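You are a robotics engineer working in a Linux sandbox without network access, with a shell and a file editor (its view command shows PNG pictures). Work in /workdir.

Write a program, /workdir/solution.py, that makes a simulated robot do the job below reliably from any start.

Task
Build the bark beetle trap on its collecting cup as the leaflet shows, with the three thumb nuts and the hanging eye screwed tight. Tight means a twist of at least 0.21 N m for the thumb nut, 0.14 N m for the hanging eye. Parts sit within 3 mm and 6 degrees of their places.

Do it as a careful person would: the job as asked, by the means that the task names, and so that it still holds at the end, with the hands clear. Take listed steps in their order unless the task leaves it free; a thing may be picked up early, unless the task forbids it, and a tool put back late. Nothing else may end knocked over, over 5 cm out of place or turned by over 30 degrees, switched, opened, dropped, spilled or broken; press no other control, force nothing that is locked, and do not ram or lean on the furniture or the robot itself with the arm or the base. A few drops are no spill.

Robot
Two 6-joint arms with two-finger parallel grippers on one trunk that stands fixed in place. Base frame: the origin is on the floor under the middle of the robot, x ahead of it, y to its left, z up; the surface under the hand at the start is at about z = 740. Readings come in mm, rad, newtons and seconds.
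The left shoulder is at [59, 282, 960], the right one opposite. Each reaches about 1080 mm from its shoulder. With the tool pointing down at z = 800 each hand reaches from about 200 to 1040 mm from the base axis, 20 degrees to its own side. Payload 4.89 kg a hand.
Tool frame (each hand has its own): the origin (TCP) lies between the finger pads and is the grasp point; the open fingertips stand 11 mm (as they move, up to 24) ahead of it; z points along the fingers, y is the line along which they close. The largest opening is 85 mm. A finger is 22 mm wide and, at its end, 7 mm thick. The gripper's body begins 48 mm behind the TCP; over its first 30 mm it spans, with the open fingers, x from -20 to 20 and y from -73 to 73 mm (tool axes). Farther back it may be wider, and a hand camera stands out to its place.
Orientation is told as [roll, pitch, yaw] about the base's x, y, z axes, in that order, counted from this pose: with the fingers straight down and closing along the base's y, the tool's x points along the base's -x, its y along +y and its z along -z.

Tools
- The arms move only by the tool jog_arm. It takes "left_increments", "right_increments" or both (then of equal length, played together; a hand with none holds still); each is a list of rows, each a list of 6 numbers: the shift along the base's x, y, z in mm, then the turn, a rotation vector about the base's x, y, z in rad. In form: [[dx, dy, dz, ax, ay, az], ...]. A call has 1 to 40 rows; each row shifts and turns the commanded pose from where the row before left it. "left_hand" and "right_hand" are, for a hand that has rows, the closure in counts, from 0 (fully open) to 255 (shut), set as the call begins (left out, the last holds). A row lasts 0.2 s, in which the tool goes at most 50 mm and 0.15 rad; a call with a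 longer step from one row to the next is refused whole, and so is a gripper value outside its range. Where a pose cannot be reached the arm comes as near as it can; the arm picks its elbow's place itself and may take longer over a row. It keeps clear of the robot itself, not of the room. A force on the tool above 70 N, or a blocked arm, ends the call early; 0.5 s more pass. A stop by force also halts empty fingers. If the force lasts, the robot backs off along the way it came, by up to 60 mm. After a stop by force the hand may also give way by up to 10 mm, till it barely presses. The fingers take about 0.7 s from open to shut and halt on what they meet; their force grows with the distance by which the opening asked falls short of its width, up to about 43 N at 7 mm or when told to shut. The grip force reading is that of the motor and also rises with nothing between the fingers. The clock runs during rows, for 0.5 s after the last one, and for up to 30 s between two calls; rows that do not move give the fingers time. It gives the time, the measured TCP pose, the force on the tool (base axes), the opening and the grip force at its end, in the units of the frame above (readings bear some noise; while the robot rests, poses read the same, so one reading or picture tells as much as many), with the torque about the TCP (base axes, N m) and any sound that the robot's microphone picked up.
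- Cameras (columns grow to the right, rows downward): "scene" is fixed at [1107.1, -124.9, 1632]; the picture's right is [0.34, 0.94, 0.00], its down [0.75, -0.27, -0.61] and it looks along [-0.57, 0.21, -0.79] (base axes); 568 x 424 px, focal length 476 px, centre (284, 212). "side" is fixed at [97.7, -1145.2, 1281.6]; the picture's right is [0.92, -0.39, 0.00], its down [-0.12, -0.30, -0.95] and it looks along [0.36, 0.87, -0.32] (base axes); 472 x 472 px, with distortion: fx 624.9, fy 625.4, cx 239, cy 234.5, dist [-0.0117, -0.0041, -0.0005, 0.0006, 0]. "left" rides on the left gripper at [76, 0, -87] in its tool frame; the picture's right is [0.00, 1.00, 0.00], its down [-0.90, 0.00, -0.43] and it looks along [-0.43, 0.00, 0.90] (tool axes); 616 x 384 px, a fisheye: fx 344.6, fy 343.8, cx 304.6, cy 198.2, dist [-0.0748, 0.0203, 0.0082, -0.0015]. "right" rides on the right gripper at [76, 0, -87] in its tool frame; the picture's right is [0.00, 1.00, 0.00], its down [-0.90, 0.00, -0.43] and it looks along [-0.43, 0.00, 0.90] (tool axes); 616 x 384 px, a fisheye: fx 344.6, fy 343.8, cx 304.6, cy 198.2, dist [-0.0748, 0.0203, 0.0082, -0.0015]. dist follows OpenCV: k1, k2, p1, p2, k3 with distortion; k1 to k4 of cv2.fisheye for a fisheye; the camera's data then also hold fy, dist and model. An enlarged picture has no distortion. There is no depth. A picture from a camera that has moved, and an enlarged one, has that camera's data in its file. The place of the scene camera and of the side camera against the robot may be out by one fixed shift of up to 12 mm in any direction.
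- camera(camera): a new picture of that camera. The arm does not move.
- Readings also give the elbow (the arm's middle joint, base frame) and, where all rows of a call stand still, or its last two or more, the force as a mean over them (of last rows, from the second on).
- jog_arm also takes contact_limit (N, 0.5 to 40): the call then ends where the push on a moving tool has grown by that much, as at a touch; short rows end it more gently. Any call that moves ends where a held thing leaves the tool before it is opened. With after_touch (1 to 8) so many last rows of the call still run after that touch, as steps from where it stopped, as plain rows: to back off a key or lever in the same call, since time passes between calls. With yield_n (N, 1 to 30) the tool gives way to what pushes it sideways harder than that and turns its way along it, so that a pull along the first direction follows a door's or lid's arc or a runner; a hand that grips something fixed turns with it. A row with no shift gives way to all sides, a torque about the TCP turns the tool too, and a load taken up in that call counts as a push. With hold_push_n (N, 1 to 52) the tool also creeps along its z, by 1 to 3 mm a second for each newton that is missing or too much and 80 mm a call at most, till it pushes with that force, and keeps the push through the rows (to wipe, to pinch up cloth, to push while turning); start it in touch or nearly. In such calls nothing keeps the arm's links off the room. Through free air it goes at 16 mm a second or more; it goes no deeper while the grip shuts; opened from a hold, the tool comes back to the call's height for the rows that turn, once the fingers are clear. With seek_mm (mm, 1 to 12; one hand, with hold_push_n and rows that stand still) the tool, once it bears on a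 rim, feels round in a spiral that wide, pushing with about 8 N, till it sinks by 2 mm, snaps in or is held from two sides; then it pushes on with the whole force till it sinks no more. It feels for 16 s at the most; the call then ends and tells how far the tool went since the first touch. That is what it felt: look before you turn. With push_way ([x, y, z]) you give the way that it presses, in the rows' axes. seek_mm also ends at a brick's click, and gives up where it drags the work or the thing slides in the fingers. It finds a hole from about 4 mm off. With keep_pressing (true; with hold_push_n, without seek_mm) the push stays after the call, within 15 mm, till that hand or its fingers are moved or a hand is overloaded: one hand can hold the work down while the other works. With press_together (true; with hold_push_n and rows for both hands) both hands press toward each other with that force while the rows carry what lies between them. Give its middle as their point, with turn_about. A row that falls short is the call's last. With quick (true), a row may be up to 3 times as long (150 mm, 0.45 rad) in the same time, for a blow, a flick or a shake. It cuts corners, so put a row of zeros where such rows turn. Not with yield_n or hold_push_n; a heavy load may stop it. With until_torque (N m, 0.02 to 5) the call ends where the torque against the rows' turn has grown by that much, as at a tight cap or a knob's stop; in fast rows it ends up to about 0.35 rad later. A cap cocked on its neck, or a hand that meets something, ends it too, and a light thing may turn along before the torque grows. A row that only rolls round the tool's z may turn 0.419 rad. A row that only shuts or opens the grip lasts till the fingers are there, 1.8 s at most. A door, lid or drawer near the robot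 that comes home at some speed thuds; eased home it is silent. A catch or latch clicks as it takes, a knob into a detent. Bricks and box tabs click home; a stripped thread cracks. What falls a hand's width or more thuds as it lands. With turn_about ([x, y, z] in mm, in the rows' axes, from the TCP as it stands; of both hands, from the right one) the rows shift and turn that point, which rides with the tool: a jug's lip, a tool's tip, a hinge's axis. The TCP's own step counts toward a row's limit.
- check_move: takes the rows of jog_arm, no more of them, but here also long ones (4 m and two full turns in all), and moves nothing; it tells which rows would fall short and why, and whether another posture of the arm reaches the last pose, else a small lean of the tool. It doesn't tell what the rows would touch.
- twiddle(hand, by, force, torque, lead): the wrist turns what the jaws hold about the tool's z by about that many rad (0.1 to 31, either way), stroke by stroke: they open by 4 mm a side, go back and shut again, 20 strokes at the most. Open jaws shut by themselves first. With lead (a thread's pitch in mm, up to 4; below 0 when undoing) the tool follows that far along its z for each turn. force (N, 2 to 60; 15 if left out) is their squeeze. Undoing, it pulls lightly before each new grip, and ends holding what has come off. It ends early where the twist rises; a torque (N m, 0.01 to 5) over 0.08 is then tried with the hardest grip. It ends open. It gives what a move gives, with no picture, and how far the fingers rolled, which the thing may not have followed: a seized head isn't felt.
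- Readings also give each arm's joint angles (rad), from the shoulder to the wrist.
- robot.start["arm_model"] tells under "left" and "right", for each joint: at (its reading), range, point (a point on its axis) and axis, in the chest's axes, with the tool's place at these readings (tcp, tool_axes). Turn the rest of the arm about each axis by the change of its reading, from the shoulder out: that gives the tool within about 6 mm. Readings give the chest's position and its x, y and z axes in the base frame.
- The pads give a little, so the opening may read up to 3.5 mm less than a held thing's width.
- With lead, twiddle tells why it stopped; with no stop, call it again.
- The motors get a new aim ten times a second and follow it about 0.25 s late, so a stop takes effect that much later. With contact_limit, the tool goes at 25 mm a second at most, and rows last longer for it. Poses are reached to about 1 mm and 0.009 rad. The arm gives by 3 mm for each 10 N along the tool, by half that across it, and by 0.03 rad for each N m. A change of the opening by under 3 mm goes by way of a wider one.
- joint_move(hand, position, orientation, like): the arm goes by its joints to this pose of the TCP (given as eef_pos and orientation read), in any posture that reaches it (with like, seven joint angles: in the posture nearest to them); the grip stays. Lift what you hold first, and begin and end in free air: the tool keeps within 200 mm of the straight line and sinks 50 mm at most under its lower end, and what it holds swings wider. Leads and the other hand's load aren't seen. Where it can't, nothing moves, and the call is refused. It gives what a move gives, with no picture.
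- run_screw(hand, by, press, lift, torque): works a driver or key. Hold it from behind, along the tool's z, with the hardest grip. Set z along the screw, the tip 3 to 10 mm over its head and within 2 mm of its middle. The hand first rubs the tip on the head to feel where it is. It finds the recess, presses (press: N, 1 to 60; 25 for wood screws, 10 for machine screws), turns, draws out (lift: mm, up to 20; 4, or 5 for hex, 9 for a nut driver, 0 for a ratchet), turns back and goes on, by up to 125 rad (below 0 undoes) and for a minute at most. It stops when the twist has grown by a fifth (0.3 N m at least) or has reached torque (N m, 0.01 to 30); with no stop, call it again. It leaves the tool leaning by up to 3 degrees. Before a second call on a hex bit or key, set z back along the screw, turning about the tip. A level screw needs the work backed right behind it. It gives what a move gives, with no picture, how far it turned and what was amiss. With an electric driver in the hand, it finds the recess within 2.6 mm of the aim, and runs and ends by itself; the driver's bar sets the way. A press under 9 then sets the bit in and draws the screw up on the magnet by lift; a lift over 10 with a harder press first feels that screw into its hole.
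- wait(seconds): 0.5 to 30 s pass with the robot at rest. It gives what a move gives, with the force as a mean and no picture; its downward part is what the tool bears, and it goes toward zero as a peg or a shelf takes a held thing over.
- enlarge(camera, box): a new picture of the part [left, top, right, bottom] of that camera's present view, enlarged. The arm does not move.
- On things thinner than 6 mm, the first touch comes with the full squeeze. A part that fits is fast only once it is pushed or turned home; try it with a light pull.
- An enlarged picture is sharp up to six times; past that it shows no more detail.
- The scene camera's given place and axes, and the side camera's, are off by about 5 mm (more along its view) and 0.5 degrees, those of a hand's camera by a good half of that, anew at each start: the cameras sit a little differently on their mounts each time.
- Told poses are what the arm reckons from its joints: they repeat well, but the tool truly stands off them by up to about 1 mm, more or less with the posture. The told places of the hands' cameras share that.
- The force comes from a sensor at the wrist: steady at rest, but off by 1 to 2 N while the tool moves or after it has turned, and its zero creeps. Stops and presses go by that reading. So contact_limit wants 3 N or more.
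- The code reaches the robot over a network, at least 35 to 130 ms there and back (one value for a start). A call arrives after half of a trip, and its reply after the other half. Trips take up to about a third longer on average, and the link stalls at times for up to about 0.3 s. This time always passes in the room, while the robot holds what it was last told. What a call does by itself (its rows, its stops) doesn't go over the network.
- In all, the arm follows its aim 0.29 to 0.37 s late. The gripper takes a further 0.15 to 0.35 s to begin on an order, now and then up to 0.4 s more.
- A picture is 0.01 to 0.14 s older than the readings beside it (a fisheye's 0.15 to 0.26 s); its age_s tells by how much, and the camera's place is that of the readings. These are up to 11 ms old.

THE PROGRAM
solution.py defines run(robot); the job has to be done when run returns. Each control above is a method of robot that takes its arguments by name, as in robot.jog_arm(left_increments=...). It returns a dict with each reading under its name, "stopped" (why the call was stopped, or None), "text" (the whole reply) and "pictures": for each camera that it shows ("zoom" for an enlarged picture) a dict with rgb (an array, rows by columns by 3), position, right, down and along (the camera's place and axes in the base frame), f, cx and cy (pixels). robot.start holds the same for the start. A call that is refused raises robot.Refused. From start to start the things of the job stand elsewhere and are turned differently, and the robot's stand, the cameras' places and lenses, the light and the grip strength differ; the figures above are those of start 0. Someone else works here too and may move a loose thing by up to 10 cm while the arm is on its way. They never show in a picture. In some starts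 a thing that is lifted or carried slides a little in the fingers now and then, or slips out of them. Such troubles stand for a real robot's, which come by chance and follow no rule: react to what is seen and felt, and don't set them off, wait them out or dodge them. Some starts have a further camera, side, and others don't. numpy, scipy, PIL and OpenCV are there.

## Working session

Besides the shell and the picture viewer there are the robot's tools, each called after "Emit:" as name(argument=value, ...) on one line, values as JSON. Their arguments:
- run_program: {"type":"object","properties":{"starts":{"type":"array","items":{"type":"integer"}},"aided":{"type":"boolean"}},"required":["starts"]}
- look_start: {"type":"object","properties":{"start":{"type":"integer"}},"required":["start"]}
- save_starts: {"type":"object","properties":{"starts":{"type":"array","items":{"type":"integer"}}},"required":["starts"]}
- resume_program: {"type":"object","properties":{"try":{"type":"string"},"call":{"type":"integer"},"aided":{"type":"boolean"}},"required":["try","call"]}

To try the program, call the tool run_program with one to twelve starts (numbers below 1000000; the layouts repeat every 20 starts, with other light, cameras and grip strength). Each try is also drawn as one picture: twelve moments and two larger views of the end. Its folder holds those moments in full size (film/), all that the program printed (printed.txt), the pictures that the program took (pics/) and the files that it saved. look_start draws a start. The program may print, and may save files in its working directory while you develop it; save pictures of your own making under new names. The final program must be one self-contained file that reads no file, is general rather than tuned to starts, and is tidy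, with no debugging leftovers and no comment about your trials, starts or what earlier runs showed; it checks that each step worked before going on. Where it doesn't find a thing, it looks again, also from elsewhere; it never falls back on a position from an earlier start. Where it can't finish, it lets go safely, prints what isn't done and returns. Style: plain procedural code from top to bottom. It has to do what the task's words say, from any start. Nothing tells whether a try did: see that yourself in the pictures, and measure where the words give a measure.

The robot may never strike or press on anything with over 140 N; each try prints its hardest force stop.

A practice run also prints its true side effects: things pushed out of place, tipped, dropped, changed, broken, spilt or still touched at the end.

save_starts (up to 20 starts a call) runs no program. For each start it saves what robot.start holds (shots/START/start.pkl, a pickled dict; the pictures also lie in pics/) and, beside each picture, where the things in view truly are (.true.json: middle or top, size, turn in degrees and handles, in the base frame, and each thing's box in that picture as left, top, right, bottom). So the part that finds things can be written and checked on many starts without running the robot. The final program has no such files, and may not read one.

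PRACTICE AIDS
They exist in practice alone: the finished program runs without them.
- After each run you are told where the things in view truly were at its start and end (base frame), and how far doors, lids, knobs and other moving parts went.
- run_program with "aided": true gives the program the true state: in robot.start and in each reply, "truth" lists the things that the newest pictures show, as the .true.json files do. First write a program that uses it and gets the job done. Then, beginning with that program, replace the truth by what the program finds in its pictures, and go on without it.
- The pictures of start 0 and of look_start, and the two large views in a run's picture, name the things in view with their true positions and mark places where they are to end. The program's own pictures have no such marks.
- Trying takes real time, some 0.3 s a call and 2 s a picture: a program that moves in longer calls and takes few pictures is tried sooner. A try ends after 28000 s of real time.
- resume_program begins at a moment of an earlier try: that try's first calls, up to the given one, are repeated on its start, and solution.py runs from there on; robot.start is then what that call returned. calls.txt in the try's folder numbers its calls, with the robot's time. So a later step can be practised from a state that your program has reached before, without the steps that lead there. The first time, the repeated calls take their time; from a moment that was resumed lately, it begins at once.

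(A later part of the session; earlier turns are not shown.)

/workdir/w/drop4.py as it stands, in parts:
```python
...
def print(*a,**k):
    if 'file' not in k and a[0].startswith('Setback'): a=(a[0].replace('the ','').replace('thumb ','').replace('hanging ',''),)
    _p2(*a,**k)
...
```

Emit:
run_program(starts=[303,304,305,306,307,308,309,310,311,312,313,314])

```text
start 303: the program ran to its end; ended at 1340 s after 660 calls; force stops 0; side effects: none; picture: runs/035_start303/film.png
truly, at the start (base frame, mm): collecting cup middle [548.0, 10.0, 868.0], turned -91.0 degrees; trap funnel middle [467.0, 395.0, 772.0], turned -62.0 degrees; trap funnel middle [414.0, 185.0, 772.0], turned 101.0 degrees; trap funnel middle [630.0, 205.0, 772.0], turned -62.0 degrees; short spacer middle [356.0, -289.0, 760.0], turned 84.0 degrees; short spacer middle [702.0, -397.0, 760.0], turned 54.0 degrees; short spacer middle [524.0, -445.0, 760.0], turned 111.0 degrees; short spacer middle [689.0, -49.0, 760.0], turned -145.0 degrees; short spacer middle [563.0, -451.0, 760.0], turned -18.0 degrees; short spacer middle [689.0, -190.0, 760.0], turned -153.0 degrees; long spacer middle [438.0, 37.0, 765.0], turned -143.0 degrees; long spacer middle [604.0, -462.0, 765.0], turned -122.0 degrees; long spacer middle [392.0, -438.0, 765.0], turned 179.0 degrees; drain sieve middle [457.0, -343.0, 756.0], turned -90.0 degrees; lure holder middle [481.0, -193.0, 755.0], turned -90.0 degrees; lure vial middle [482.0, -440.0, 760.0], turned 58.0 degrees
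truly, at the end (base frame, mm): collecting cup middle [549.0, 10.0, 868.0], turned -93.0 degrees; trap funnel middle [546.0, 9.0, 894.0], turned -93.0 degrees; trap funnel middle [527.0, -1.0, 806.0], turned 147.0 degrees; trap funnel middle [547.0, 9.0, 850.0], turned -93.0 degrees; short spacer middle [604.0, 7.0, 854.0], turned 77.0 degrees; short spacer middle [501.0, 72.0, 898.0], turned 135.0 degrees; short spacer middle [496.0, -49.0, 898.0], turned 120.0 degrees; short spacer middle [501.0, 72.0, 854.0], turned -118.0 degrees; short spacer middle [604.0, 7.0, 898.0], turned 55.0 degrees; short spacer middle [496.0, -49.0, 854.0], turned -150.0 degrees; long spacer middle [502.0, 72.0, 951.0], turned -161.0 degrees; long spacer middle [604.0, 7.0, 951.0], turned -108.0 degrees; long spacer middle [496.0, -49.0, 951.0], turned -162.0 degrees; drain sieve middle [533.0, 11.0, 759.0], turned -83.0 degrees; lure holder middle [551.0, 9.0, 933.0], turned -93.0 degrees; lure vial middle [534.0, 10.0, 946.0], turned 103.0 degrees
Fitted: drain sieve.
Fitted: funnel.
Fitted: short spacer.
Fitted: short spacer.
Fitted: short spacer.
Fitted: funnel.
Fitted: short spacer.
Fitted: short spacer.
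Fitted: short spacer.
Fitted: funnel.
The lure holder did not go on; lining it up again.
Fitted: lure holder.
Fitted: lure vial.
Fitted: long spacer.
Fitted: long spacer.
Fitted: long spacer.
Fitted: roof.
The thumb nut is tight at 0.30 N m.
Fitted: thumb nut.
The thumb nut is tight at 0.32 N m.
Fitted: thumb nut.
The thumb nut is tight at 0.31 N m.
Fitted: thumb nut.
The hanging eye is tight at 0.22 N m.
Fitted: hanging eye.
The trap is built.

start 304: the program ran to its end; ended at 1665 s after 872 calls; force stops 0; side effects: none; picture: runs/035_start304/film.png
truly, at the start (base frame, mm): collecting cup middle [791.0, 64.0, 868.0], turned -1.0 degrees; trap funnel middle [685.0, 467.0, 772.0], turned -63.0 degrees; trap funnel middle [675.0, 294.0, 772.0], turned -63.0 degrees; trap funnel middle [844.0, 274.0, 772.0], turned -63.0 degrees; short spacer middle [631.0, 27.0, 760.0], turned 123.0 degrees; short spacer middle [947.0, 147.0, 760.0], turned -150.0 degrees; short spacer middle [677.0, 74.0, 760.0], turned 5.0 degrees; short spacer middle [826.0, -225.0, 764.0], turned -180.0 degrees; short spacer middle [792.0, -295.0, 764.0], turned -39.0 degrees; short spacer middle [790.0, -242.0, 764.0], turned -127.0 degrees; long spacer middle [901.0, 25.0, 765.0], turned -90.0 degrees; long spacer middle [905.0, -261.0, 765.0], turned 96.0 degrees; long spacer middle [570.0, -365.0, 765.0], turned 175.0 degrees; drain sieve middle [657.0, -293.0, 756.0], turned -90.0 degrees; lure holder middle [681.0, -143.0, 755.0], turned -90.0 degrees; lure vial middle [736.0, -399.0, 760.0], turned 180.0 degrees
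truly, at the end (base frame, mm): collecting cup middle [685.0, 47.0, 868.0], turned -5.0 degrees; trap funnel middle [693.0, 25.0, 894.0], turned -125.0 degrees; trap funnel middle [694.0, 26.0, 806.0], turned -125.0 degrees; trap funnel middle [694.0, 25.0, 850.0], turned -125.0 degrees; short spacer middle [689.0, 102.0, 854.0], turned 137.0 degrees; short spacer middle [741.0, -7.0, 854.0], turned 146.0 degrees; short spacer middle [621.0, 2.0, 854.0], turned 23.0 degrees; short spacer middle [621.0, 2.0, 898.0], turned -173.0 degrees; short spacer middle [741.0, -7.0, 898.0], turned -92.0 degrees; short spacer middle [690.0, 102.0, 898.0], turned -93.0 degrees; long spacer middle [689.0, 102.0, 951.0], turned -114.0 degrees; long spacer middle [620.0, 2.0, 951.0], turned 121.0 degrees; long spacer middle [742.0, -7.0, 951.0], turned -149.0 degrees; drain sieve middle [684.0, 32.0, 759.0], turned -5.0 degrees; lure holder middle [698.0, 23.0, 933.0], turned -125.0 degrees; lure vial middle [684.0, 33.0, 946.0], turned -131.0 degrees
Fitted: drain sieve.
Fitted: funnel.
Fitted: short spacer.
Fitted: short spacer.
Fitted: short spacer.
Fitted: funnel.
Fitted: short spacer.
Fitted: short spacer.
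Fitted: short spacer.
Fitted: funnel.
Fitted: lure holder.
Fitted: lure vial.
Fitted: long spacer.
Fitted: long spacer.
Fitted: long spacer.
Fitted: roof.
Setback: the right arm did not get where it was sent (stopped in row 6 (right hand): the held thing left the tool; the commanded pose is now the measured one).
The thumb nut is tight at 0.33 N m.
Fitted: thumb nut.
The thumb nut is tight at 0.29 N m.
Fitted: thumb nut.
The thumb nut is tight at 0.29 N m.
Fitted: thumb nut.
The hanging eye did not go on; lining it up again.
The hanging eye did not go on; lining it up again.
The hanging eye is tight at 0.26 N m.
Fitted: hanging eye.
The trap is built.

start 305: the program ran to its end; ended at 1494 s after 738 calls; force stops 0; side effects: none; picture: runs/035_start305/film.png
truly, at the start (base frame, mm): collecting cup middle [681.0, -19.0, 868.0], turned 3.0 degrees; trap funnel middle [634.0, 405.0, 772.0], turned -65.0 degrees; trap funnel middle [620.0, 233.0, 772.0], turned -65.0 degrees; trap funnel middle [788.0, 209.0, 772.0], turned -65.0 degrees; short spacer middle [811.0, 11.0, 760.0], turned -154.0 degrees; short spacer middle [710.0, -301.0, 764.0], turned 119.0 degrees; short spacer middle [535.0, 45.0, 760.0], turned -26.0 degrees; short spacer middle [516.0, -169.0, 760.0], turned -110.0 degrees; short spacer middle [859.0, -376.0, 760.0], turned -37.0 degrees; short spacer middle [518.0, -345.0, 747.0], turned 87.0 degrees; long spacer middle [513.0, -227.0, 765.0], turned -45.0 degrees; long spacer middle [885.0, 49.0, 765.0], turned 58.0 degrees; long spacer middle [692.0, -433.0, 765.0], turned 166.0 degrees; drain sieve middle [607.0, -343.0, 756.0], turned -90.0 degrees; lure holder middle [631.0, -193.0, 755.0], turned -90.0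 degrees; lure vial middle [535.0, -73.0, 760.0], turned -87.0 degrees
truly, at the end (base frame, mm): collecting cup middle [681.0, -17.0, 868.0], turned 2.0 degrees; trap funnel middle [693.0, -38.0, 894.0], turned -118.0 degrees; trap funnel middle [693.0, -38.0, 850.0], turned -117.0 degrees; trap funnel middle [693.0, -39.0, 806.0], turned -118.0 degrees; short spacer middle [680.0, 37.0, 854.0], turned -57.0 degrees; short spacer middle [680.0, 37.0, 898.0], turned 121.0 degrees; short spacer middle [624.0, -70.0, 854.0], turned -14.0 degrees; short spacer middle [744.0, -64.0, 854.0], turned -114.0 degrees; short spacer middle [623.0, -70.0, 898.0], turned 15.0 degrees; short spacer middle [744.0, -65.0, 898.0], turned 100.0 degrees; long spacer middle [623.0, -69.0, 951.0], turned -23.0 degrees; long spacer middle [680.0, 37.0, 951.0], turned 49.0 degrees; long spacer middle [744.0, -65.0, 951.0], turned -154.0 degrees; drain sieve middle [683.0, -33.0, 759.0], turned -108.0 degrees; lure holder middle [697.0, -40.0, 933.0], turned -118.0 degrees; lure vial middle [681.0, -32.0, 946.0], turned -90.0 degrees
Fitted: drain sieve.
Setback: the left arm did not get where it was sent (stopped in row 8 (left hand): the held thing left the tool; the commanded pose is now the measured one).
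Fitted: funnel.
Fitted: short spacer.
Fitted: short spacer.
Fitted: short spacer.
Fitted: funnel.
Fitted: short spacer.
Fitted: short spacer.
Fitted: short spacer.
Fitted: funnel.
Fitted: lure holder.
Fitted: lure vial.
Fitted: long spacer.
Fitted: long spacer.
Fitted: long spacer.
Fitted: roof.
The thumb nut did not go on; lining it up again.
The thumb nut is tight at 0.32 N m.
Fitted: thumb nut.
The thumb nut is tight at 0.29 N m.
Fitted: thumb nut.
The thumb nut is tight at 0.32 N m.
Fitted: thumb nut.
The hanging eye is tight at 0.22 N m.
Fitted: hanging eye.
The trap is built.

start 306: the program ran to its end; ended at 1422 s after 724 calls; force stops 0; side effects: none; picture: runs/035_start306/film.png
truly, at the start (base frame, mm): collecting cup middle [583.0, 49.0, 868.0], turned -76.0 degrees; trap funnel middle [490.0, 460.0, 772.0], turned -58.0 degrees; trap funnel middle [442.0, 277.0, 772.0], turned 5.0 degrees; trap funnel middle [714.0, 246.0, 772.0], turned -7.0 degrees; short spacer middle [708.0, -66.0, 760.0], turned -47.0 degrees; short spacer middle [710.0, -123.0, 760.0], turned 175.0 degrees; short spacer middle [694.0, -11.0, 760.0], turned -5.0 degrees; short spacer middle [583.0, -269.0, 764.0], turned -36.0 degrees; short spacer middle [656.0, -182.0, 764.0], turned -108.0 degrees; short spacer middle [618.0, -75.0, 764.0], turned 100.0 degrees; long spacer middle [601.0, -337.0, 769.0], turned -143.0 degrees; long spacer middle [702.0, -356.0, 765.0], turned -81.0 degrees; long spacer middle [383.0, -118.0, 765.0], turned -12.0 degrees; drain sieve middle [442.0, -287.0, 756.0], turned -81.0 degrees; lure holder middle [481.0, -143.0, 755.0], turned -90.0 degrees; lure vial middle [420.0, 78.0, 760.0], turned -28.0 degrees
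truly, at the end (base frame, mm): collecting cup middle [583.0, 49.0, 868.0], turned -77.0 degrees; trap funnel middle [580.0, 49.0, 894.0], turned -77.0 degrees; trap funnel middle [560.0, 54.0, 850.0], turned 43.0 degrees; trap funnel middle [580.0, 49.0, 806.0], turned -77.0 degrees; short spacer middle [548.0, -21.0, 854.0], turned -39.0 degrees; short spacer middle [636.0, 61.0, 898.0], turned 132.0 degrees; short spacer middle [520.0, 96.0, 854.0], turned -10.0 degrees; short spacer middle [547.0, -21.0, 898.0], turned 6.0 degrees; short spacer middle [520.0, 97.0, 898.0], turned -75.0 degrees; short spacer middle [636.0, 62.0, 854.0], turned 59.0 degrees; long spacer middle [520.0, 97.0, 951.0], turned -119.0 degrees; long spacer middle [547.0, -21.0, 951.0], turned -55.0 degrees; long spacer middle [636.0, 62.0, 951.0], turned -27.0 degrees; drain sieve middle [568.0, 46.0, 759.0], turned -68.0 degrees; lure holder middle [585.0, 50.0, 933.0], turned -77.0 degrees; lure vial middle [568.0, 47.0, 946.0], turned -28.0 degrees
Fitted: drain sieve.
Fitted: funnel.
Fitted: short spacer.
Fitted: short spacer.
Fitted: short spacer.
Fitted: funnel.
Fitted: short spacer.
Fitted: short spacer.
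Fitted: short spacer.
Fitted: funnel.
Fitted: lure holder.
Fitted: lure vial.
Fitted: long spacer.
Fitted: long spacer.
Fitted: long spacer.
Fitted: roof.
The thumb nut is tight at 0.30 N m.
Fitted: thumb nut.
The thumb nut is tight at 0.29 N m.
Fitted: thumb nut.
The thumb nut is tight at 0.30 N m.
Fitted: thumb nut.
The hanging eye did not go on; lining it up again.
The hanging eye did not go on; lining it up again.
The hanging eye is tight at 0.22 N m.
Fitted: hanging eye.
The trap is built.

start 307: the program ran to its end; ended at 1399 s after 739 calls; force stops 0; side effects: none; picture: runs/035_start307/film.png
truly, at the start (base frame, mm): collecting cup middle [531.0, 17.0, 868.0], turned -15.0 degrees; trap funnel middle [471.0, 401.0, 772.0], turned -60.0 degrees; trap funnel middle [403.0, 206.0, 772.0], turned 165.0 degrees; trap funnel middle [667.0, 211.0, 772.0], turned 93.0 degrees; short spacer middle [626.0, -203.0, 764.0], turned 85.0 degrees; short spacer middle [694.0, -246.0, 760.0], turned -130.0 degrees; short spacer middle [669.0, 7.0, 760.0], turned -9.0 degrees; short spacer middle [539.0, -454.0, 760.0], turned -25.0 degrees; short spacer middle [603.0, -289.0, 764.0], turned -95.0 degrees; short spacer middle [578.0, -417.0, 760.0], turned 64.0 degrees; long spacer middle [732.0, 88.0, 765.0], turned -169.0 degrees; long spacer middle [374.0, -396.0, 765.0], turned 70.0 degrees; long spacer middle [635.0, -92.0, 765.0], turned 114.0 degrees; drain sieve middle [457.0, -343.0, 756.0], turned -90.0 degrees; lure holder middle [481.0, -193.0, 755.0], turned -90.0 degrees; lure vial middle [677.0, -463.0, 760.0], turned -113.0 degrees
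truly, at the end (base frame, mm): collecting cup middle [531.0, 19.0, 868.0], turned -17.0 degrees; trap funnel middle [535.0, -5.0, 894.0], turned -137.0 degrees; trap funnel middle [515.0, 2.0, 806.0], turned 102.0 degrees; trap funnel middle [514.0, 1.0, 850.0], turned 103.0 degrees; short spacer middle [458.0, -11.0, 854.0], turned 80.0 degrees; short spacer middle [574.0, -47.0, 854.0], turned -67.0 degrees; short spacer middle [547.0, 72.0, 854.0], turned 10.0 degrees; short spacer middle [574.0, -47.0, 898.0], turned 17.0 degrees; short spacer middle [548.0, 71.0, 898.0], turned -66.0 degrees; short spacer middle [458.0, -10.0, 898.0], turned 93.0 degrees; long spacer middle [458.0, -11.0, 951.0], turned 159.0 degrees; long spacer middle [574.0, -48.0, 951.0], turned 103.0 degrees; long spacer middle [548.0, 72.0, 951.0], turned 126.0 degrees; drain sieve middle [526.0, 5.0, 759.0], turned -8.0 degrees; lure holder middle [531.0, 21.0, 933.0], turned -18.0 degrees; lure vial middle [526.0, 5.0, 946.0], turned -66.0 degrees
Setback: the right arm did not get where it was sent (stopped in row 9 (right hand): the held thing left the tool; the commanded pose is now the measured one).
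Fitted: drain sieve.
Fitted: funnel.
Fitted: short spacer.
The short spacer did not go on; lining it up again.
Fitted: short spacer.
Fitted: short spacer.
Fitted: funnel.
Fitted: short spacer.
Fitted: short spacer.
Fitted: short spacer.
Fitted: funnel.
Fitted: lure holder.
Fitted: lure vial.
Fitted: long spacer.
Fitted: long spacer.
Fitted: long spacer.
Fitted: roof.
The thumb nut is tight at 0.29 N m.
Fitted: thumb nut.
The thumb nut is tight at 0.30 N m.
Fitted: thumb nut.
The thumb nut is tight at 0.31 N m.
Fitted: thumb nut.
The hanging eye is tight at 0.23 N m.
Fitted: hanging eye.
The trap is built.

start 308: the program ran to its end; ended at 1378 s after 735 calls; force stops 0; side effects: none; picture: runs/035_start308/film.png
truly, at the start (base frame, mm): collecting cup middle [555.0, 18.0, 868.0], turned -8.0 degrees; trap funnel middle [576.0, 407.0, 772.0], turned -62.0 degrees; trap funnel middle [569.0, 234.0, 772.0], turned -62.0 degrees; trap funnel middle [738.0, 217.0, 772.0], turned -62.0 degrees; short spacer middle [720.0, 32.0, 760.0], turned -122.0 degrees; short spacer middle [643.0, -393.0, 764.0], turned 64.0 degrees; short spacer middle [679.0, -447.0, 760.0], turned -172.0 degrees; short spacer middle [690.0, -212.0, 764.0], turned -127.0 degrees; short spacer middle [713.0, -27.0, 760.0], turned 173.0 degrees; short spacer middle [797.0, -447.0, 760.0], turned 113.0 degrees; long spacer middle [459.0, -181.0, 765.0], turned -166.0 degrees; long spacer middle [534.0, -88.0, 765.0], turned 161.0 degrees; long spacer middle [728.0, -432.0, 765.0], turned -179.0 degrees; drain sieve middle [557.0, -343.0, 756.0], turned -90.0 degrees; lure holder middle [581.0, -193.0, 755.0], turned -90.0 degrees; lure vial middle [780.0, -28.0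, 760.0], turned -166.0 degrees
truly, at the end (base frame, mm): collecting cup middle [554.0, 19.0, 868.0], turned -10.0 degrees; trap funnel middle [561.0, -4.0, 894.0], turned -130.0 degrees; trap funnel middle [562.0, -4.0, 806.0], turned -130.0 degrees; trap funnel middle [561.0, -5.0, 850.0], turned -130.0 degrees; short spacer middle [486.0, -21.0, 854.0], turned 178.0 degrees; short spacer middle [564.0, 73.0, 898.0], turned 94.0 degrees; short spacer middle [486.0, -20.0, 898.0], turned -108.0 degrees; short spacer middle [606.0, -41.0, 854.0], turned -119.0 degrees; short spacer middle [564.0, 72.0, 854.0], turned -113.0 degrees; short spacer middle [605.0, -41.0, 898.0], turned -166.0 degrees; long spacer middle [486.0, -21.0, 951.0], turned -159.0 degrees; long spacer middle [564.0, 73.0, 951.0], turned 111.0 degrees; long spacer middle [606.0, -41.0, 951.0], turned -146.0 degrees; drain sieve middle [551.0, 4.0, 759.0], turned 0.0 degrees; lure holder middle [565.0, -8.0, 933.0], turned -130.0 degrees; lure vial middle [552.0, 4.0, 946.0], turned -151.0 degrees
Fitted: drain sieve.
Fitted: funnel.
Fitted: short spacer.
Fitted: short spacer.
Fitted: short spacer.
Fitted: funnel.
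Fitted: short spacer.
Fitted: short spacer.
Fitted: short spacer.
Fitted: funnel.
The lure holder did not go on; lining it up again.
Fitted: lure holder.
Fitted: lure vial.
Fitted: long spacer.
Fitted: long spacer.
Fitted: long spacer.
Setback: the roof is not where it was.
The roof did not go on; lining it up again.
Fitted: roof.
The thumb nut is tight at 0.29 N m.
Fitted: thumb nut.
The thumb nut is tight at 0.33 N m.
Fitted: thumb nut.
The thumb nut is tight at 0.29 N m.
Fitted: thumb nut.
The hanging eye is tight at 0.23 N m.
Fitted: hanging eye.
The trap is built.

start 309: the program ran to its end; ended at 1582 s after 887 calls; force stops 0; side effects: none; picture: runs/035_start309/film.png
truly, at the start (base frame, mm): collecting cup middle [729.0, 59.0, 868.0], turned -118.0 degrees; trap funnel middle [693.0, 475.0, 772.0], turned -66.0 degrees; trap funnel middle [674.0, 303.0, 772.0], turned -66.0 degrees; trap funnel middle [841.0, 275.0, 772.0], turned -66.0 degrees; short spacer middle [881.0, 137.0, 760.0], turned -101.0 degrees; short spacer middle [740.0, -337.0, 764.0], turned -166.0 degrees; short spacer middle [727.0, -384.0, 760.0], turned 58.0 degrees; short spacer middle [849.0, 15.0, 760.0], turned 176.0 degrees; short spacer middle [900.0, -161.0, 760.0], turned 143.0 degrees; short spacer middle [768.0, -169.0, 764.0], turned -131.0 degrees; long spacer middle [922.0, 109.0, 765.0], turned 50.0 degrees; long spacer middle [590.0, 29.0, 765.0], turned 70.0 degrees; long spacer middle [674.0, -387.0, 765.0], turned -40.0 degrees; drain sieve middle [657.0, -293.0, 756.0], turned -90.0 degrees; lure holder middle [680.0, -143.0, 755.0], turned -90.0 degrees; lure vial middle [785.0, -393.0, 760.0], turned -2.0 degrees
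truly, at the end (base frame, mm): collecting cup middle [706.0, 23.0, 868.0], turned -119.0 degrees; trap funnel middle [703.0, 24.0, 894.0], turned -120.0 degrees; trap funnel middle [703.0, 24.0, 806.0], turned -120.0 degrees; trap funnel middle [702.0, 24.0, 850.0], turned -119.0 degrees; short spacer middle [753.0, -4.0, 854.0], turned -109.0 degrees; short spacer middle [753.0, -4.0, 898.0], turned -165.0 degrees; short spacer middle [691.0, 100.0, 898.0], turned 109.0 degrees; short spacer middle [632.0, -6.0, 898.0], turned 143.0 degrees; short spacer middle [692.0, 100.0, 854.0], turned -167.0 degrees; short spacer middle [632.0, -5.0, 854.0], turned -122.0 degrees; long spacer middle [752.0, -4.0, 951.0], turned 28.0 degrees; long spacer middle [632.0, -6.0, 951.0], turned 98.0 degrees; long spacer middle [692.0, 100.0, 951.0], turned 7.0 degrees; drain sieve middle [694.0, 30.0, 759.0], turned -126.0 degrees; lure holder middle [707.0, 21.0, 933.0], turned -120.0 degrees; lure vial middle [692.0, 31.0, 946.0], turned 39.0 degrees
Fitted: drain sieve.
Fitted: funnel.
Fitted: short spacer.
Fitted: short spacer.
Fitted: short spacer.
Setback: the left arm did not get where it was sent (stopped in row 10 (left hand): the held thing left the tool; the commanded pose is now the measured one).
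Fitted: funnel.
Fitted: short spacer.
Fitted: short spacer.
Fitted: short spacer.
Fitted: funnel.
Fitted: lure holder.
Fitted: lure vial.
Fitted: long spacer.
Fitted: long spacer.
Fitted: long spacer.
Fitted: roof.
The thumb nut is tight at 0.29 N m.
Fitted: thumb nut.
The thumb nut is tight at 0.32 N m.
Fitted: thumb nut.
The thumb nut is tight at 0.31 N m.
Fitted: thumb nut.
The hanging eye is tight at 0.23 N m.
Fitted: hanging eye.
The trap is built.

start 310: the program ran to its end; ended at 1339 s after 654 calls; force stops 0; side effects: none; picture: runs/035_start310/film.png
truly, at the start (base frame, mm): collecting cup middle [641.0, 10.0, 868.0], turned -89.0 degrees; trap funnel middle [476.0, 424.0, 772.0], turned -78.0 degrees; trap funnel middle [536.0, 220.0, 772.0], turned -52.0 degrees; trap funnel middle [721.0, 208.0, 772.0], turned 97.0 degrees; short spacer middle [576.0, -268.0, 764.0], turned 152.0 degrees; short spacer middle [495.0, -35.0, 760.0], turned 123.0 degrees; short spacer middle [763.0, 4.0, 760.0], turned -50.0 degrees; short spacer middle [539.0, 49.0, 760.0], turned 150.0 degrees; short spacer middle [737.0, -183.0, 760.0], turned 64.0 degrees; short spacer middle [411.0, -220.0, 760.0], turned 64.0 degrees; long spacer middle [753.0, -77.0, 765.0], turned -179.0 degrees; long spacer middle [477.0, -446.0, 765.0], turned 40.0 degrees; long spacer middle [759.0, -449.0, 765.0], turned 151.0 degrees; drain sieve middle [507.0, -343.0, 756.0], turned -90.0 degrees; lure holder middle [530.0, -193.0, 755.0], turned -90.0 degrees; lure vial middle [426.0, -164.0, 760.0], turned -129.0 degrees
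truly, at the end (base frame, mm): collecting cup middle [642.0, 9.0, 868.0], turned -91.0 degrees; trap funnel middle [639.0, 9.0, 894.0], turned -91.0 degrees; trap funnel middle [638.0, 9.0, 806.0], turned -91.0 degrees; trap funnel middle [620.0, -2.0, 850.0], turned 149.0 degrees; short spacer middle [592.0, 70.0, 898.0], turned -165.0 degrees; short spacer middle [591.0, -51.0, 854.0], turned 118.0 degrees; short spacer middle [592.0, 71.0, 854.0], turned 55.0 degrees; short spacer middle [696.0, 8.0, 854.0], turned 119.0 degrees; short spacer middle [697.0, 9.0, 898.0], turned 82.0 degrees; short spacer middle [591.0, -51.0, 898.0], turned 85.0 degrees; long spacer middle [697.0, 9.0, 951.0], turned 158.0 degrees; long spacer middle [591.0, -51.0, 951.0], turned 65.0 degrees; long spacer middle [593.0, 70.0, 951.0], turned -140.0 degrees; drain sieve middle [626.0, 9.0, 759.0], turned -81.0 degrees; lure holder middle [644.0, 9.0, 933.0], turned -91.0 degrees; lure vial middle [627.0, 9.0, 946.0], turned -114.0 degrees
Fitted: drain sieve.
Fitted: funnel.
Fitted: short spacer.
Fitted: short spacer.
Fitted: short spacer.
Fitted: funnel.
Fitted: short spacer.
Fitted: short spacer.
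Fitted: short spacer.
Fitted: funnel.
Fitted: lure holder.
Fitted: lure vial.
Fitted: long spacer.
Fitted: long spacer.
Fitted: long spacer.
Fitted: roof.
The thumb nut is tight at 0.30 N m.
Fitted: thumb nut.
The thumb nut did not go on; lining it up again.
The thumb nut is tight at 0.29 N m.
Fitted: thumb nut.
The thumb nut is tight at 0.29 N m.
Fitted: thumb nut.
The hanging eye is tight at 0.23 N m.
Fitted: hanging eye.
The trap is built.

start 311: the program ran to its end; ended at 1336 s after 691 calls; force stops 0; side effects: none; picture: runs/035_start311/film.png
truly, at the start (base frame, mm): collecting cup middle [524.0, -18.0, 868.0], turned -178.0 degrees; trap funnel middle [474.0, 451.0, 772.0], turned 25.0 degrees; trap funnel middle [532.0, 226.0, 772.0], turned -60.0 degrees; trap funnel middle [702.0, 216.0, 772.0], turned -60.0 degrees; short spacer middle [421.0, -120.0, 760.0], turned 69.0 degrees; short spacer middle [604.0, -417.0, 760.0], turned 33.0 degrees; short spacer middle [434.0, -294.0, 760.0], turned -23.0 degrees; short spacer middle [714.0, -326.0, 764.0], turned -126.0 degrees; short spacer middle [713.0, -158.0, 764.0], turned -41.0 degrees; short spacer middle [641.0, -154.0, 764.0], turned -16.0 degrees; long spacer middle [490.0, 81.0, 765.0], turned 70.0 degrees; long spacer middle [714.0, 65.0, 765.0], turned -132.0 degrees; long spacer middle [490.0, -441.0, 765.0], turned -1.0 degrees; drain sieve middle [507.0, -343.0, 756.0], turned -90.0 degrees; lure holder middle [529.0, -183.0, 755.0], turned -5.0 degrees; lure vial middle [756.0, -92.0, 760.0], turned 131.0 degrees
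truly, at the end (base frame, mm): collecting cup middle [524.0, -16.0, 868.0], turned -179.0 degrees; trap funnel middle [534.0, 6.0, 894.0], turned -59.0 degrees; trap funnel middle [534.0, 6.0, 806.0], turned -59.0 degrees; trap funnel middle [535.0, 6.0, 850.0], turned -59.0 degrees; short spacer middle [583.0, 35.0, 854.0], turned 55.0 degrees; short spacer middle [526.0, -70.0, 898.0], turned 32.0 degrees; short spacer middle [584.0, 35.0, 898.0], turned 8.0 degrees; short spacer middle [462.0, 34.0, 898.0], turned -126.0 degrees; short spacer middle [525.0, -70.0, 854.0], turned -76.0 degrees; short spacer middle [463.0, 33.0, 854.0], turned 31.0 degrees; long spacer middle [584.0, 35.0, 951.0], turned 101.0 degrees; long spacer middle [463.0, 34.0, 951.0], turned -140.0 degrees; long spacer middle [526.0, -70.0, 951.0], turned 54.0 degrees; drain sieve middle [525.0, 0.0, 759.0], turned -50.0 degrees; lure holder middle [508.0, 8.0, 933.0], turned 61.0 degrees; lure vial middle [524.0, 0.0, 946.0], turned 142.0 degrees
Setback: the right arm did not get where it was sent (stopped in row 8 (right hand): the held thing left the tool; the commanded pose is now the measured one).
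Fitted: drain sieve.
Fitted: funnel.
Fitted: short spacer.
Fitted: short spacer.
Fitted: short spacer.
Fitted: funnel.
Fitted: short spacer.
Fitted: short spacer.
Fitted: short spacer.
Fitted: funnel.
Fitted: lure holder.
Fitted: lure vial.
Fitted: long spacer.
Fitted: long spacer.
Fitted: long spacer.
Fitted: roof.
The thumb nut is tight at 0.32 N m.
Fitted: thumb nut.
The thumb nut is tight at 0.29 N m.
Fitted: thumb nut.
The thumb nut did not go on; lining it up again.
The thumb nut is tight at 0.29 N m.
Fitted: thumb nut.
The hanging eye is tight at 0.22 N m.
Fitted: hanging eye.
The trap is built.

start 312: the program ran to its end; ended at 1351 s after 701 calls; force stops 0; side effects: none; picture: runs/035_start312/film.png
truly, at the start (base frame, mm): collecting cup middle [573.0, 14.0, 868.0], turned -88.0 degrees; trap funnel middle [416.0, 438.0, 772.0], turned 44.0 degrees; trap funnel middle [480.0, 222.0, 772.0], turned -58.0 degrees; trap funnel middle [741.0, 75.0, 768.0], turned -82.0 degrees; short spacer middle [708.0, -332.0, 760.0], turned 124.0 degrees; short spacer middle [375.0, -33.0, 760.0], turned 131.0 degrees; short spacer middle [699.0, -116.0, 760.0], turned -86.0 degrees; short spacer middle [578.0, -133.0, 764.0], turned 127.0 degrees; short spacer middle [533.0, -457.0, 760.0], turned 109.0 degrees; short spacer middle [592.0, -170.0, 764.0], turned 125.0 degrees; long spacer middle [642.0, -118.0, 769.0], turned -100.0 degrees; long spacer middle [457.0, 45.0, 765.0], turned 30.0 degrees; long spacer middle [449.0, -416.0, 765.0], turned -63.0 degrees; drain sieve middle [457.0, -343.0, 756.0], turned -90.0 degrees; lure holder middle [481.0, -193.0, 755.0], turned -90.0 degrees; lure vial middle [709.0, -163.0, 760.0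], turned -175.0 degrees
truly, at the end (base frame, mm): collecting cup middle [573.0, 16.0, 868.0], turned -89.0 degrees; trap funnel middle [551.0, 27.0, 894.0], turned 31.0 degrees; trap funnel middle [569.0, 16.0, 850.0], turned -89.0 degrees; trap funnel middle [570.0, 16.0, 806.0], turned -89.0 degrees; short spacer middle [522.0, 75.0, 898.0], turned 136.0 degrees; short spacer middle [524.0, -45.0, 854.0], turned 123.0 degrees; short spacer middle [627.0, 18.0, 898.0], turned -30.0 degrees; short spacer middle [627.0, 17.0, 854.0], turned 82.0 degrees; short spacer middle [525.0, -45.0, 898.0], turned 136.0 degrees; short spacer middle [521.0, 75.0, 854.0], turned 129.0 degrees; long spacer middle [522.0, 76.0, 951.0], turned -53.0 degrees; long spacer middle [628.0, 17.0, 951.0], turned 52.0 degrees; long spacer middle [524.0, -45.0, 951.0], turned -41.0 degrees; drain sieve middle [558.0, 16.0, 759.0], turned -79.0 degrees; lure holder middle [575.0, 17.0, 933.0], turned -89.0 degrees; lure vial middle [556.0, 16.0, 946.0], turned -156.0 degrees
Fitted: drain sieve.
Fitted: funnel.
Fitted: short spacer.
Fitted: short spacer.
Fitted: short spacer.
Fitted: funnel.
Fitted: short spacer.
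Fitted: short spacer.
Fitted: short spacer.
Fitted: funnel.
The lure holder did not go on; lining it up again.
Fitted: lure holder.
Fitted: lure vial.
Fitted: long spacer.
Fitted: long spacer.
Fitted: long spacer.
Fitted: roof.
The thumb nut is tight at 0.36 N m.
Fitted: thumb nut.
The thumb nut is tight at 0.30 N m.
Fitted: thumb nut.
The thumb nut is tight at 0.37 N m.
Fitted: thumb nut.
The hanging eye is tight at 0.25 N m.
Fitted: hanging eye.
The trap is built.

start 313: the program ran to its end; ended at 1551 s after 752 calls; force stops 0; side effects: none; picture: runs/035_start313/film.png
truly, at the start (base frame, mm): collecting cup middle [625.0, 8.0, 868.0], turned -90.0 degrees; trap funnel middle [450.0, 438.0, 772.0], turned 171.0 degrees; trap funnel middle [485.0, 194.0, 772.0], turned -104.0 degrees; trap funnel middle [685.0, 229.0, 772.0], turned -59.0 degrees; short spacer middle [421.0, -252.0, 760.0], turned 162.0 degrees; short spacer middle [507.0, 6.0, 760.0], turned 139.0 degrees; short spacer middle [715.0, 8.0, 760.0], turned 14.0 degrees; short spacer middle [661.0, -138.0, 764.0], turned 18.0 degrees; short spacer middle [622.0, -154.0, 764.0], turned -126.0 degrees; short spacer middle [412.0, -304.0, 760.0], turned 151.0 degrees; long spacer middle [507.0, -446.0, 765.0], turned -139.0 degrees; long spacer middle [673.0, -91.0, 765.0], turned -110.0 degrees; long spacer middle [511.0, -36.0, 765.0], turned 5.0 degrees; drain sieve middle [507.0, -343.0, 756.0], turned -90.0 degrees; lure holder middle [531.0, -193.0, 755.0], turned -90.0 degrees; lure vial middle [456.0, -418.0, 760.0], turned 127.0 degrees
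truly, at the end (base frame, mm): collecting cup middle [625.0, 8.0, 868.0], turned -90.0 degrees; trap funnel middle [604.0, -3.0, 894.0], turned 150.0 degrees; trap funnel middle [622.0, 7.0, 850.0], turned -90.0 degrees; trap funnel middle [623.0, 8.0, 806.0], turned -90.0 degrees; short spacer middle [575.0, 69.0, 898.0], turned 173.0 degrees; short spacer middle [680.0, 8.0, 854.0], turned 175.0 degrees; short spacer middle [575.0, 68.0, 854.0], turned 68.0 degrees; short spacer middle [575.0, -54.0, 854.0], turned 22.0 degrees; short spacer middle [680.0, 8.0, 898.0], turned -143.0 degrees; short spacer middle [576.0, -53.0, 898.0], turned -177.0 degrees; long spacer middle [576.0, -53.0, 951.0], turned -112.0 degrees; long spacer middle [575.0, 69.0, 951.0], turned -132.0 degrees; long spacer middle [680.0, 8.0, 951.0], turned 23.0 degrees; drain sieve middle [610.0, 8.0, 759.0], turned -80.0 degrees; lure holder middle [628.0, 7.0, 933.0], turned -90.0 degrees; lure vial middle [610.0, 7.0, 946.0], turned 164.0 degrees
Setback: the right arm did not get where it was sent (stopped in row 8 (right hand): the held thing left the tool; the commanded pose is now the measured one).
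Fitted: drain sieve.
Fitted: funnel.
Fitted: short spacer.
Fitted: short spacer.
Fitted: short spacer.
Fitted: funnel.
Fitted: short spacer.
Fitted: short spacer.
Fitted: short spacer.
Fitted: funnel.
Fitted: lure holder.
Fitted: lure vial.
Fitted: long spacer.
Fitted: long spacer.
Fitted: long spacer.
Fitted: roof.
The thumb nut is tight at 0.29 N m.
Fitted: thumb nut.
The thumb nut is tight at 0.29 N m.
Fitted: thumb nut.
The thumb nut is tight at 0.29 N m.
Fitted: thumb nut.
The hanging eye is tight at 0.23 N m.
Fitted: hanging eye.
The trap is built.

start 314: the program ran to its end; ended at 1409 s after 682 calls; force stops 0; side effects: none; picture: runs/035_start314/film.png
truly, at the start (base frame, mm): collecting cup middle [663.0, 72.0, 868.0], turned -79.0 degrees; trap funnel middle [637.0, 478.0, 772.0], turned -63.0 degrees; trap funnel middle [628.0, 306.0, 772.0], turned -63.0 degrees; trap funnel middle [797.0, 286.0, 772.0], turned -63.0 degrees; short spacer middle [849.0, -167.0, 760.0], turned -28.0 degrees; short spacer middle [518.0, -301.0, 760.0], turned 76.0 degrees; short spacer middle [875.0, 89.0, 760.0], turned 20.0 degrees; short spacer middle [836.0, -17.0, 760.0], turned -20.0 degrees; short spacer middle [755.0, -75.0, 764.0], turned 120.0 degrees; short spacer middle [805.0, -174.0, 764.0], turned -45.0 degrees; long spacer middle [875.0, 137.0, 765.0], turned -167.0 degrees; long spacer middle [514.0, -251.0, 765.0], turned 85.0 degrees; long spacer middle [790.0, 21.0, 765.0], turned 60.0 degrees; drain sieve middle [621.0, -292.0, 756.0], turned -145.0 degrees; lure holder middle [631.0, -143.0, 755.0], turned -90.0 degrees; lure vial middle [746.0, -381.0, 760.0], turned 4.0 degrees
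truly, at the end (base frame, mm): collecting cup middle [655.0, 74.0, 868.0], turned -80.0 degrees; trap funnel middle [652.0, 74.0, 894.0], turned -80.0 degrees; trap funnel middle [652.0, 74.0, 806.0], turned -81.0 degrees; trap funnel middle [652.0, 73.0, 850.0], turned -80.0 degrees; short spacer middle [595.0, 126.0, 898.0], turned 0.0 degrees; short spacer middle [616.0, 7.0, 898.0], turned 129.0 degrees; short spacer middle [709.0, 84.0, 898.0], turned 85.0 degrees; short spacer middle [596.0, 125.0, 854.0], turned -35.0 degrees; short spacer middle [709.0, 83.0, 854.0], turned 142.0 degrees; short spacer middle [615.0, 7.0, 854.0], turned -46.0 degrees; long spacer middle [596.0, 126.0, 951.0], turned -147.0 degrees; long spacer middle [616.0, 7.0, 951.0], turned 94.0 degrees; long spacer middle [709.0, 84.0, 951.0], turned 39.0 degrees; drain sieve middle [641.0, 72.0, 759.0], turned -135.0 degrees; lure holder middle [657.0, 75.0, 933.0], turned -80.0 degrees; lure vial middle [640.0, 73.0, 946.0], turned 29.0 degrees
Fitted: drain sieve.
Fitted: funnel.
Fitted: short spacer.
Fitted: short spacer.
Fitted: short spacer.
Fitted: funnel.
Fitted: short spacer.
Fitted: short spacer.
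Fitted: short spacer.
Fitted: funnel.
Fitted: lure holder.
Fitted: lure vial.
Fitted: long spacer.
Fitted: long spacer.
Fitted: long spacer.
Fitted: roof.
The thumb nut did not go on; lining it up again.
The thumb nut is tight at 0.31 N m.
Fitted: thumb nut.
The thumb nut is tight at 0.29 N m.
Fitted: thumb nut.
The thumb nut is tight at 0.34 N m.
Fitted: thumb nut.
The hanging eye is tight at 0.22 N m.
Fitted: hanging eye.
The trap is built.
```

```bash
cd /workdir && ls runs/035_start303 runs/035_start303/film && ls runs/035_start303/pics | tail -5 && python3 -c "
from PIL import Image
import glob
print(Image.open('runs/035_start303/film.png').size)
for f in sorted(glob.glob('runs/035_start303/film/*')): 
    if f.endswith('png') or f.endswith('jpg'): print(f, Image.open(f).size)
"; tail -5 runs/035_start303/calls.txt | cut -c1-300
```

```text
runs/035_start303:
calls.txt
film
film.png
pics
printed.txt
solution.py

runs/035_start303/film:
00_0s.png
01_47s.png
02_89s.png
03_166s.png
04_237s.png
05_334s.png
06_464s.png
07_639s.png
08_877s.png
09_1029s.png
10_1202s.png
11_1340s.png
698_zoom.png
702_zoom.json
702_zoom.png
706_zoom.json
706_zoom.png
(1280, 1000)
runs/035_start303/film/00_0s.png (640, 400)
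runs/035_start303/film/01_47s.png (640, 400)
runs/035_start303/film/02_89s.png (640, 400)
runs/035_start303/film/03_166s.png (640, 400)
runs/035_start303/film/04_237s.png (640, 400)
runs/035_start303/film/05_334s.png (640, 400)
runs/035_start303/film/06_464s.png (640, 400)
runs/035_start303/film/07_639s.png (640, 400)
runs/035_start303/film/08_877s.png (640, 400)
runs/035_start303/film/09_1029s.png (640, 400)
runs/035_start303/film/10_1202s.png (640, 400)
runs/035_start303/film/11_1340s.png (640, 400)
656 1331.9 s jog_arm
657 1332.9 s jog_arm
658 1334.8 s jog_arm
659 1336.1 s jog_arm
660 1339.9 s jog_arm
```

View /workdir/runs/035_start304/film.png

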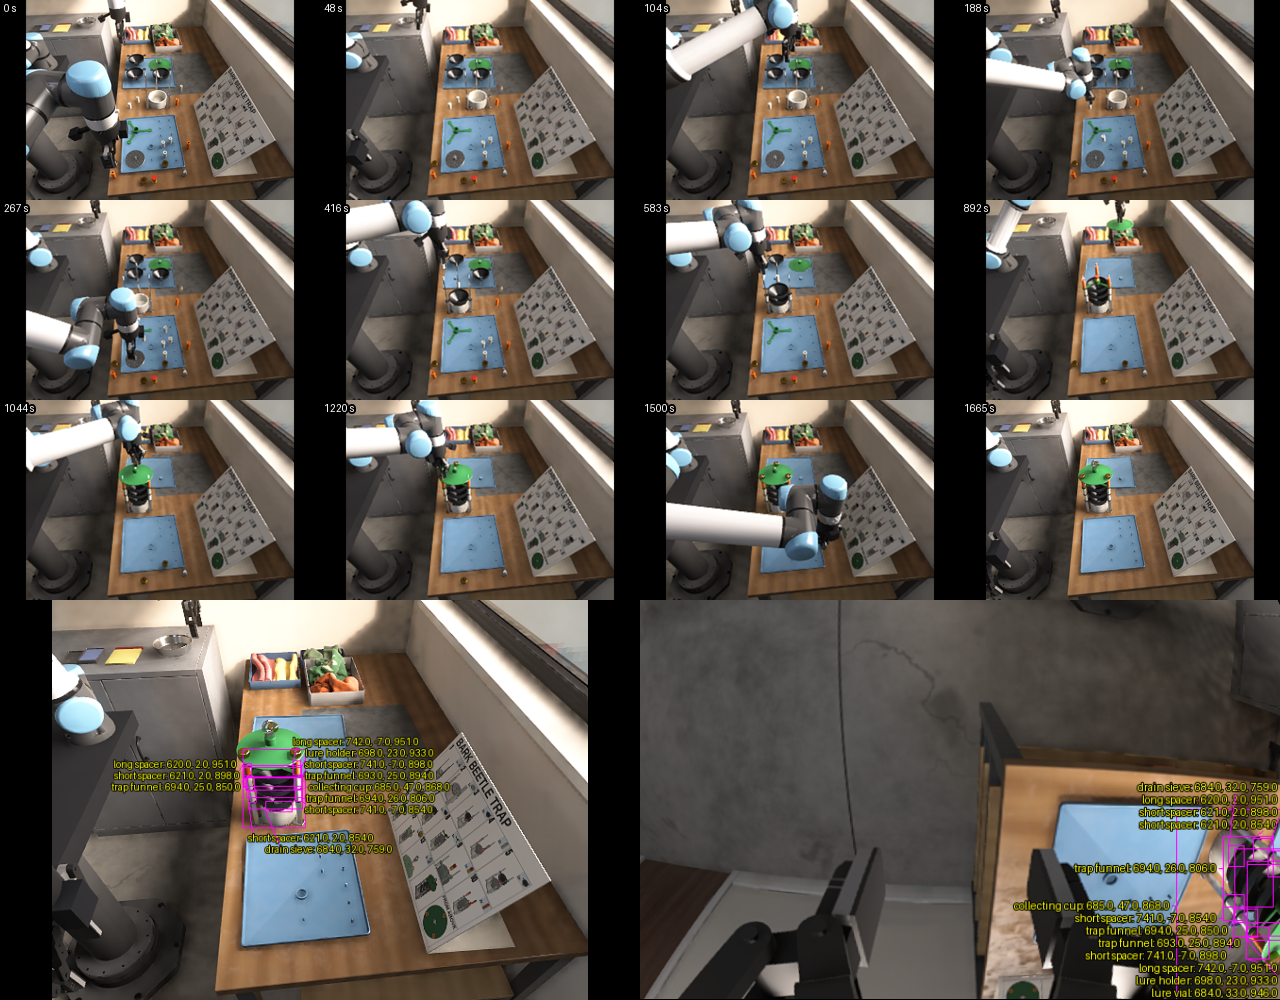

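```bash
cd /workdir && python3 - <<'EOF'
import cv2,glob,numpy as np
t=[];z=[]
for s in range(303,315):
    im=cv2.imread(sorted(glob.glob(f'runs/035_start{s}/film/*.png'))[-1])[:,50:590].copy()
    cv2.putText(im,str(s),(5,22),0,.8,(0,255,255),2); t.append(im)
    im=cv2.imread(sorted(glob.glob(f'runs/035_start{s}/pics/*_zoom.png'),key=lambda f:int(f.split('/')[-1].split('_')[0]))[-1])
    im=cv2.resize(im,(330,330),interpolation=cv2.INTER_AREA); cv2.putText(im,str(s),(5,22),0,.8,(0,255,255),2); z.append(im)
cv2.imwrite('/tmp/end035.png',np.vstack([np.hstack(t[i:i+3]) for i in range(0,12,3)]))
cv2.imwrite('/tmp/zoom035.png',np.vstack([np.hstack(z[i:i+4]) for i in range(0,12,4)]))
EOF
cmp solution.py runs/035_start303/solution.py && echo same; grep -c "left the tool" runs/035_start3*/printed.txt; grep -c "did not go on" runs/035_start3*/printed.txt; grep -h "tight at" runs/035_start3*/printed.txt | sort | uniq -c
```

```text
same
runs/035_start303/printed.txt:0
runs/035_start304/printed.txt:1
runs/035_start305/printed.txt:1
runs/035_start306/printed.txt:0
runs/035_start307/printed.txt:1
runs/035_start308/printed.txt:0
runs/035_start309/printed.txt:1
runs/035_start310/printed.txt:0
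runs/035_start311/printed.txt:1
runs/035_start312/printed.txt:0
runs/035_start313/printed.txt:1
runs/035_start314/printed.txt:0
runs/035_start303/printed.txt:1
runs/035_start304/printed.txt:2
runs/035_start305/printed.txt:1
runs/035_start306/printed.txt:2
runs/035_start307/printed.txt:1
runs/035_start308/printed.txt:2
runs/035_start309/printed.txt:0
runs/035_start310/printed.txt:1
runs/035_start311/printed.txt:1
runs/035_start312/printed.txt:1
runs/035_start313/printed.txt:0
runs/035_start314/printed.txt:1
      5 The hanging eye is tight at 0.22 N m.
      5 The hanging eye is tight at 0.23 N m.
      1 The hanging eye is tight at 0.25 N m.
      1 The hanging eye is tight at 0.26 N m.
     16 The thumb nut is tight at 0.29 N m.
      6 The thumb nut is tight at 0.30 N m.
      4 The thumb nut is tight at 0.31 N m.
      5 The thumb nut is tight at 0.32 N m.
      2 The thumb nut is tight at 0.33 N m.
      1 The thumb nut is tight at 0.34 N m.
      1 The thumb nut is tight at 0.36 N m.
      1 The thumb nut is tight at 0.37 N m.
```

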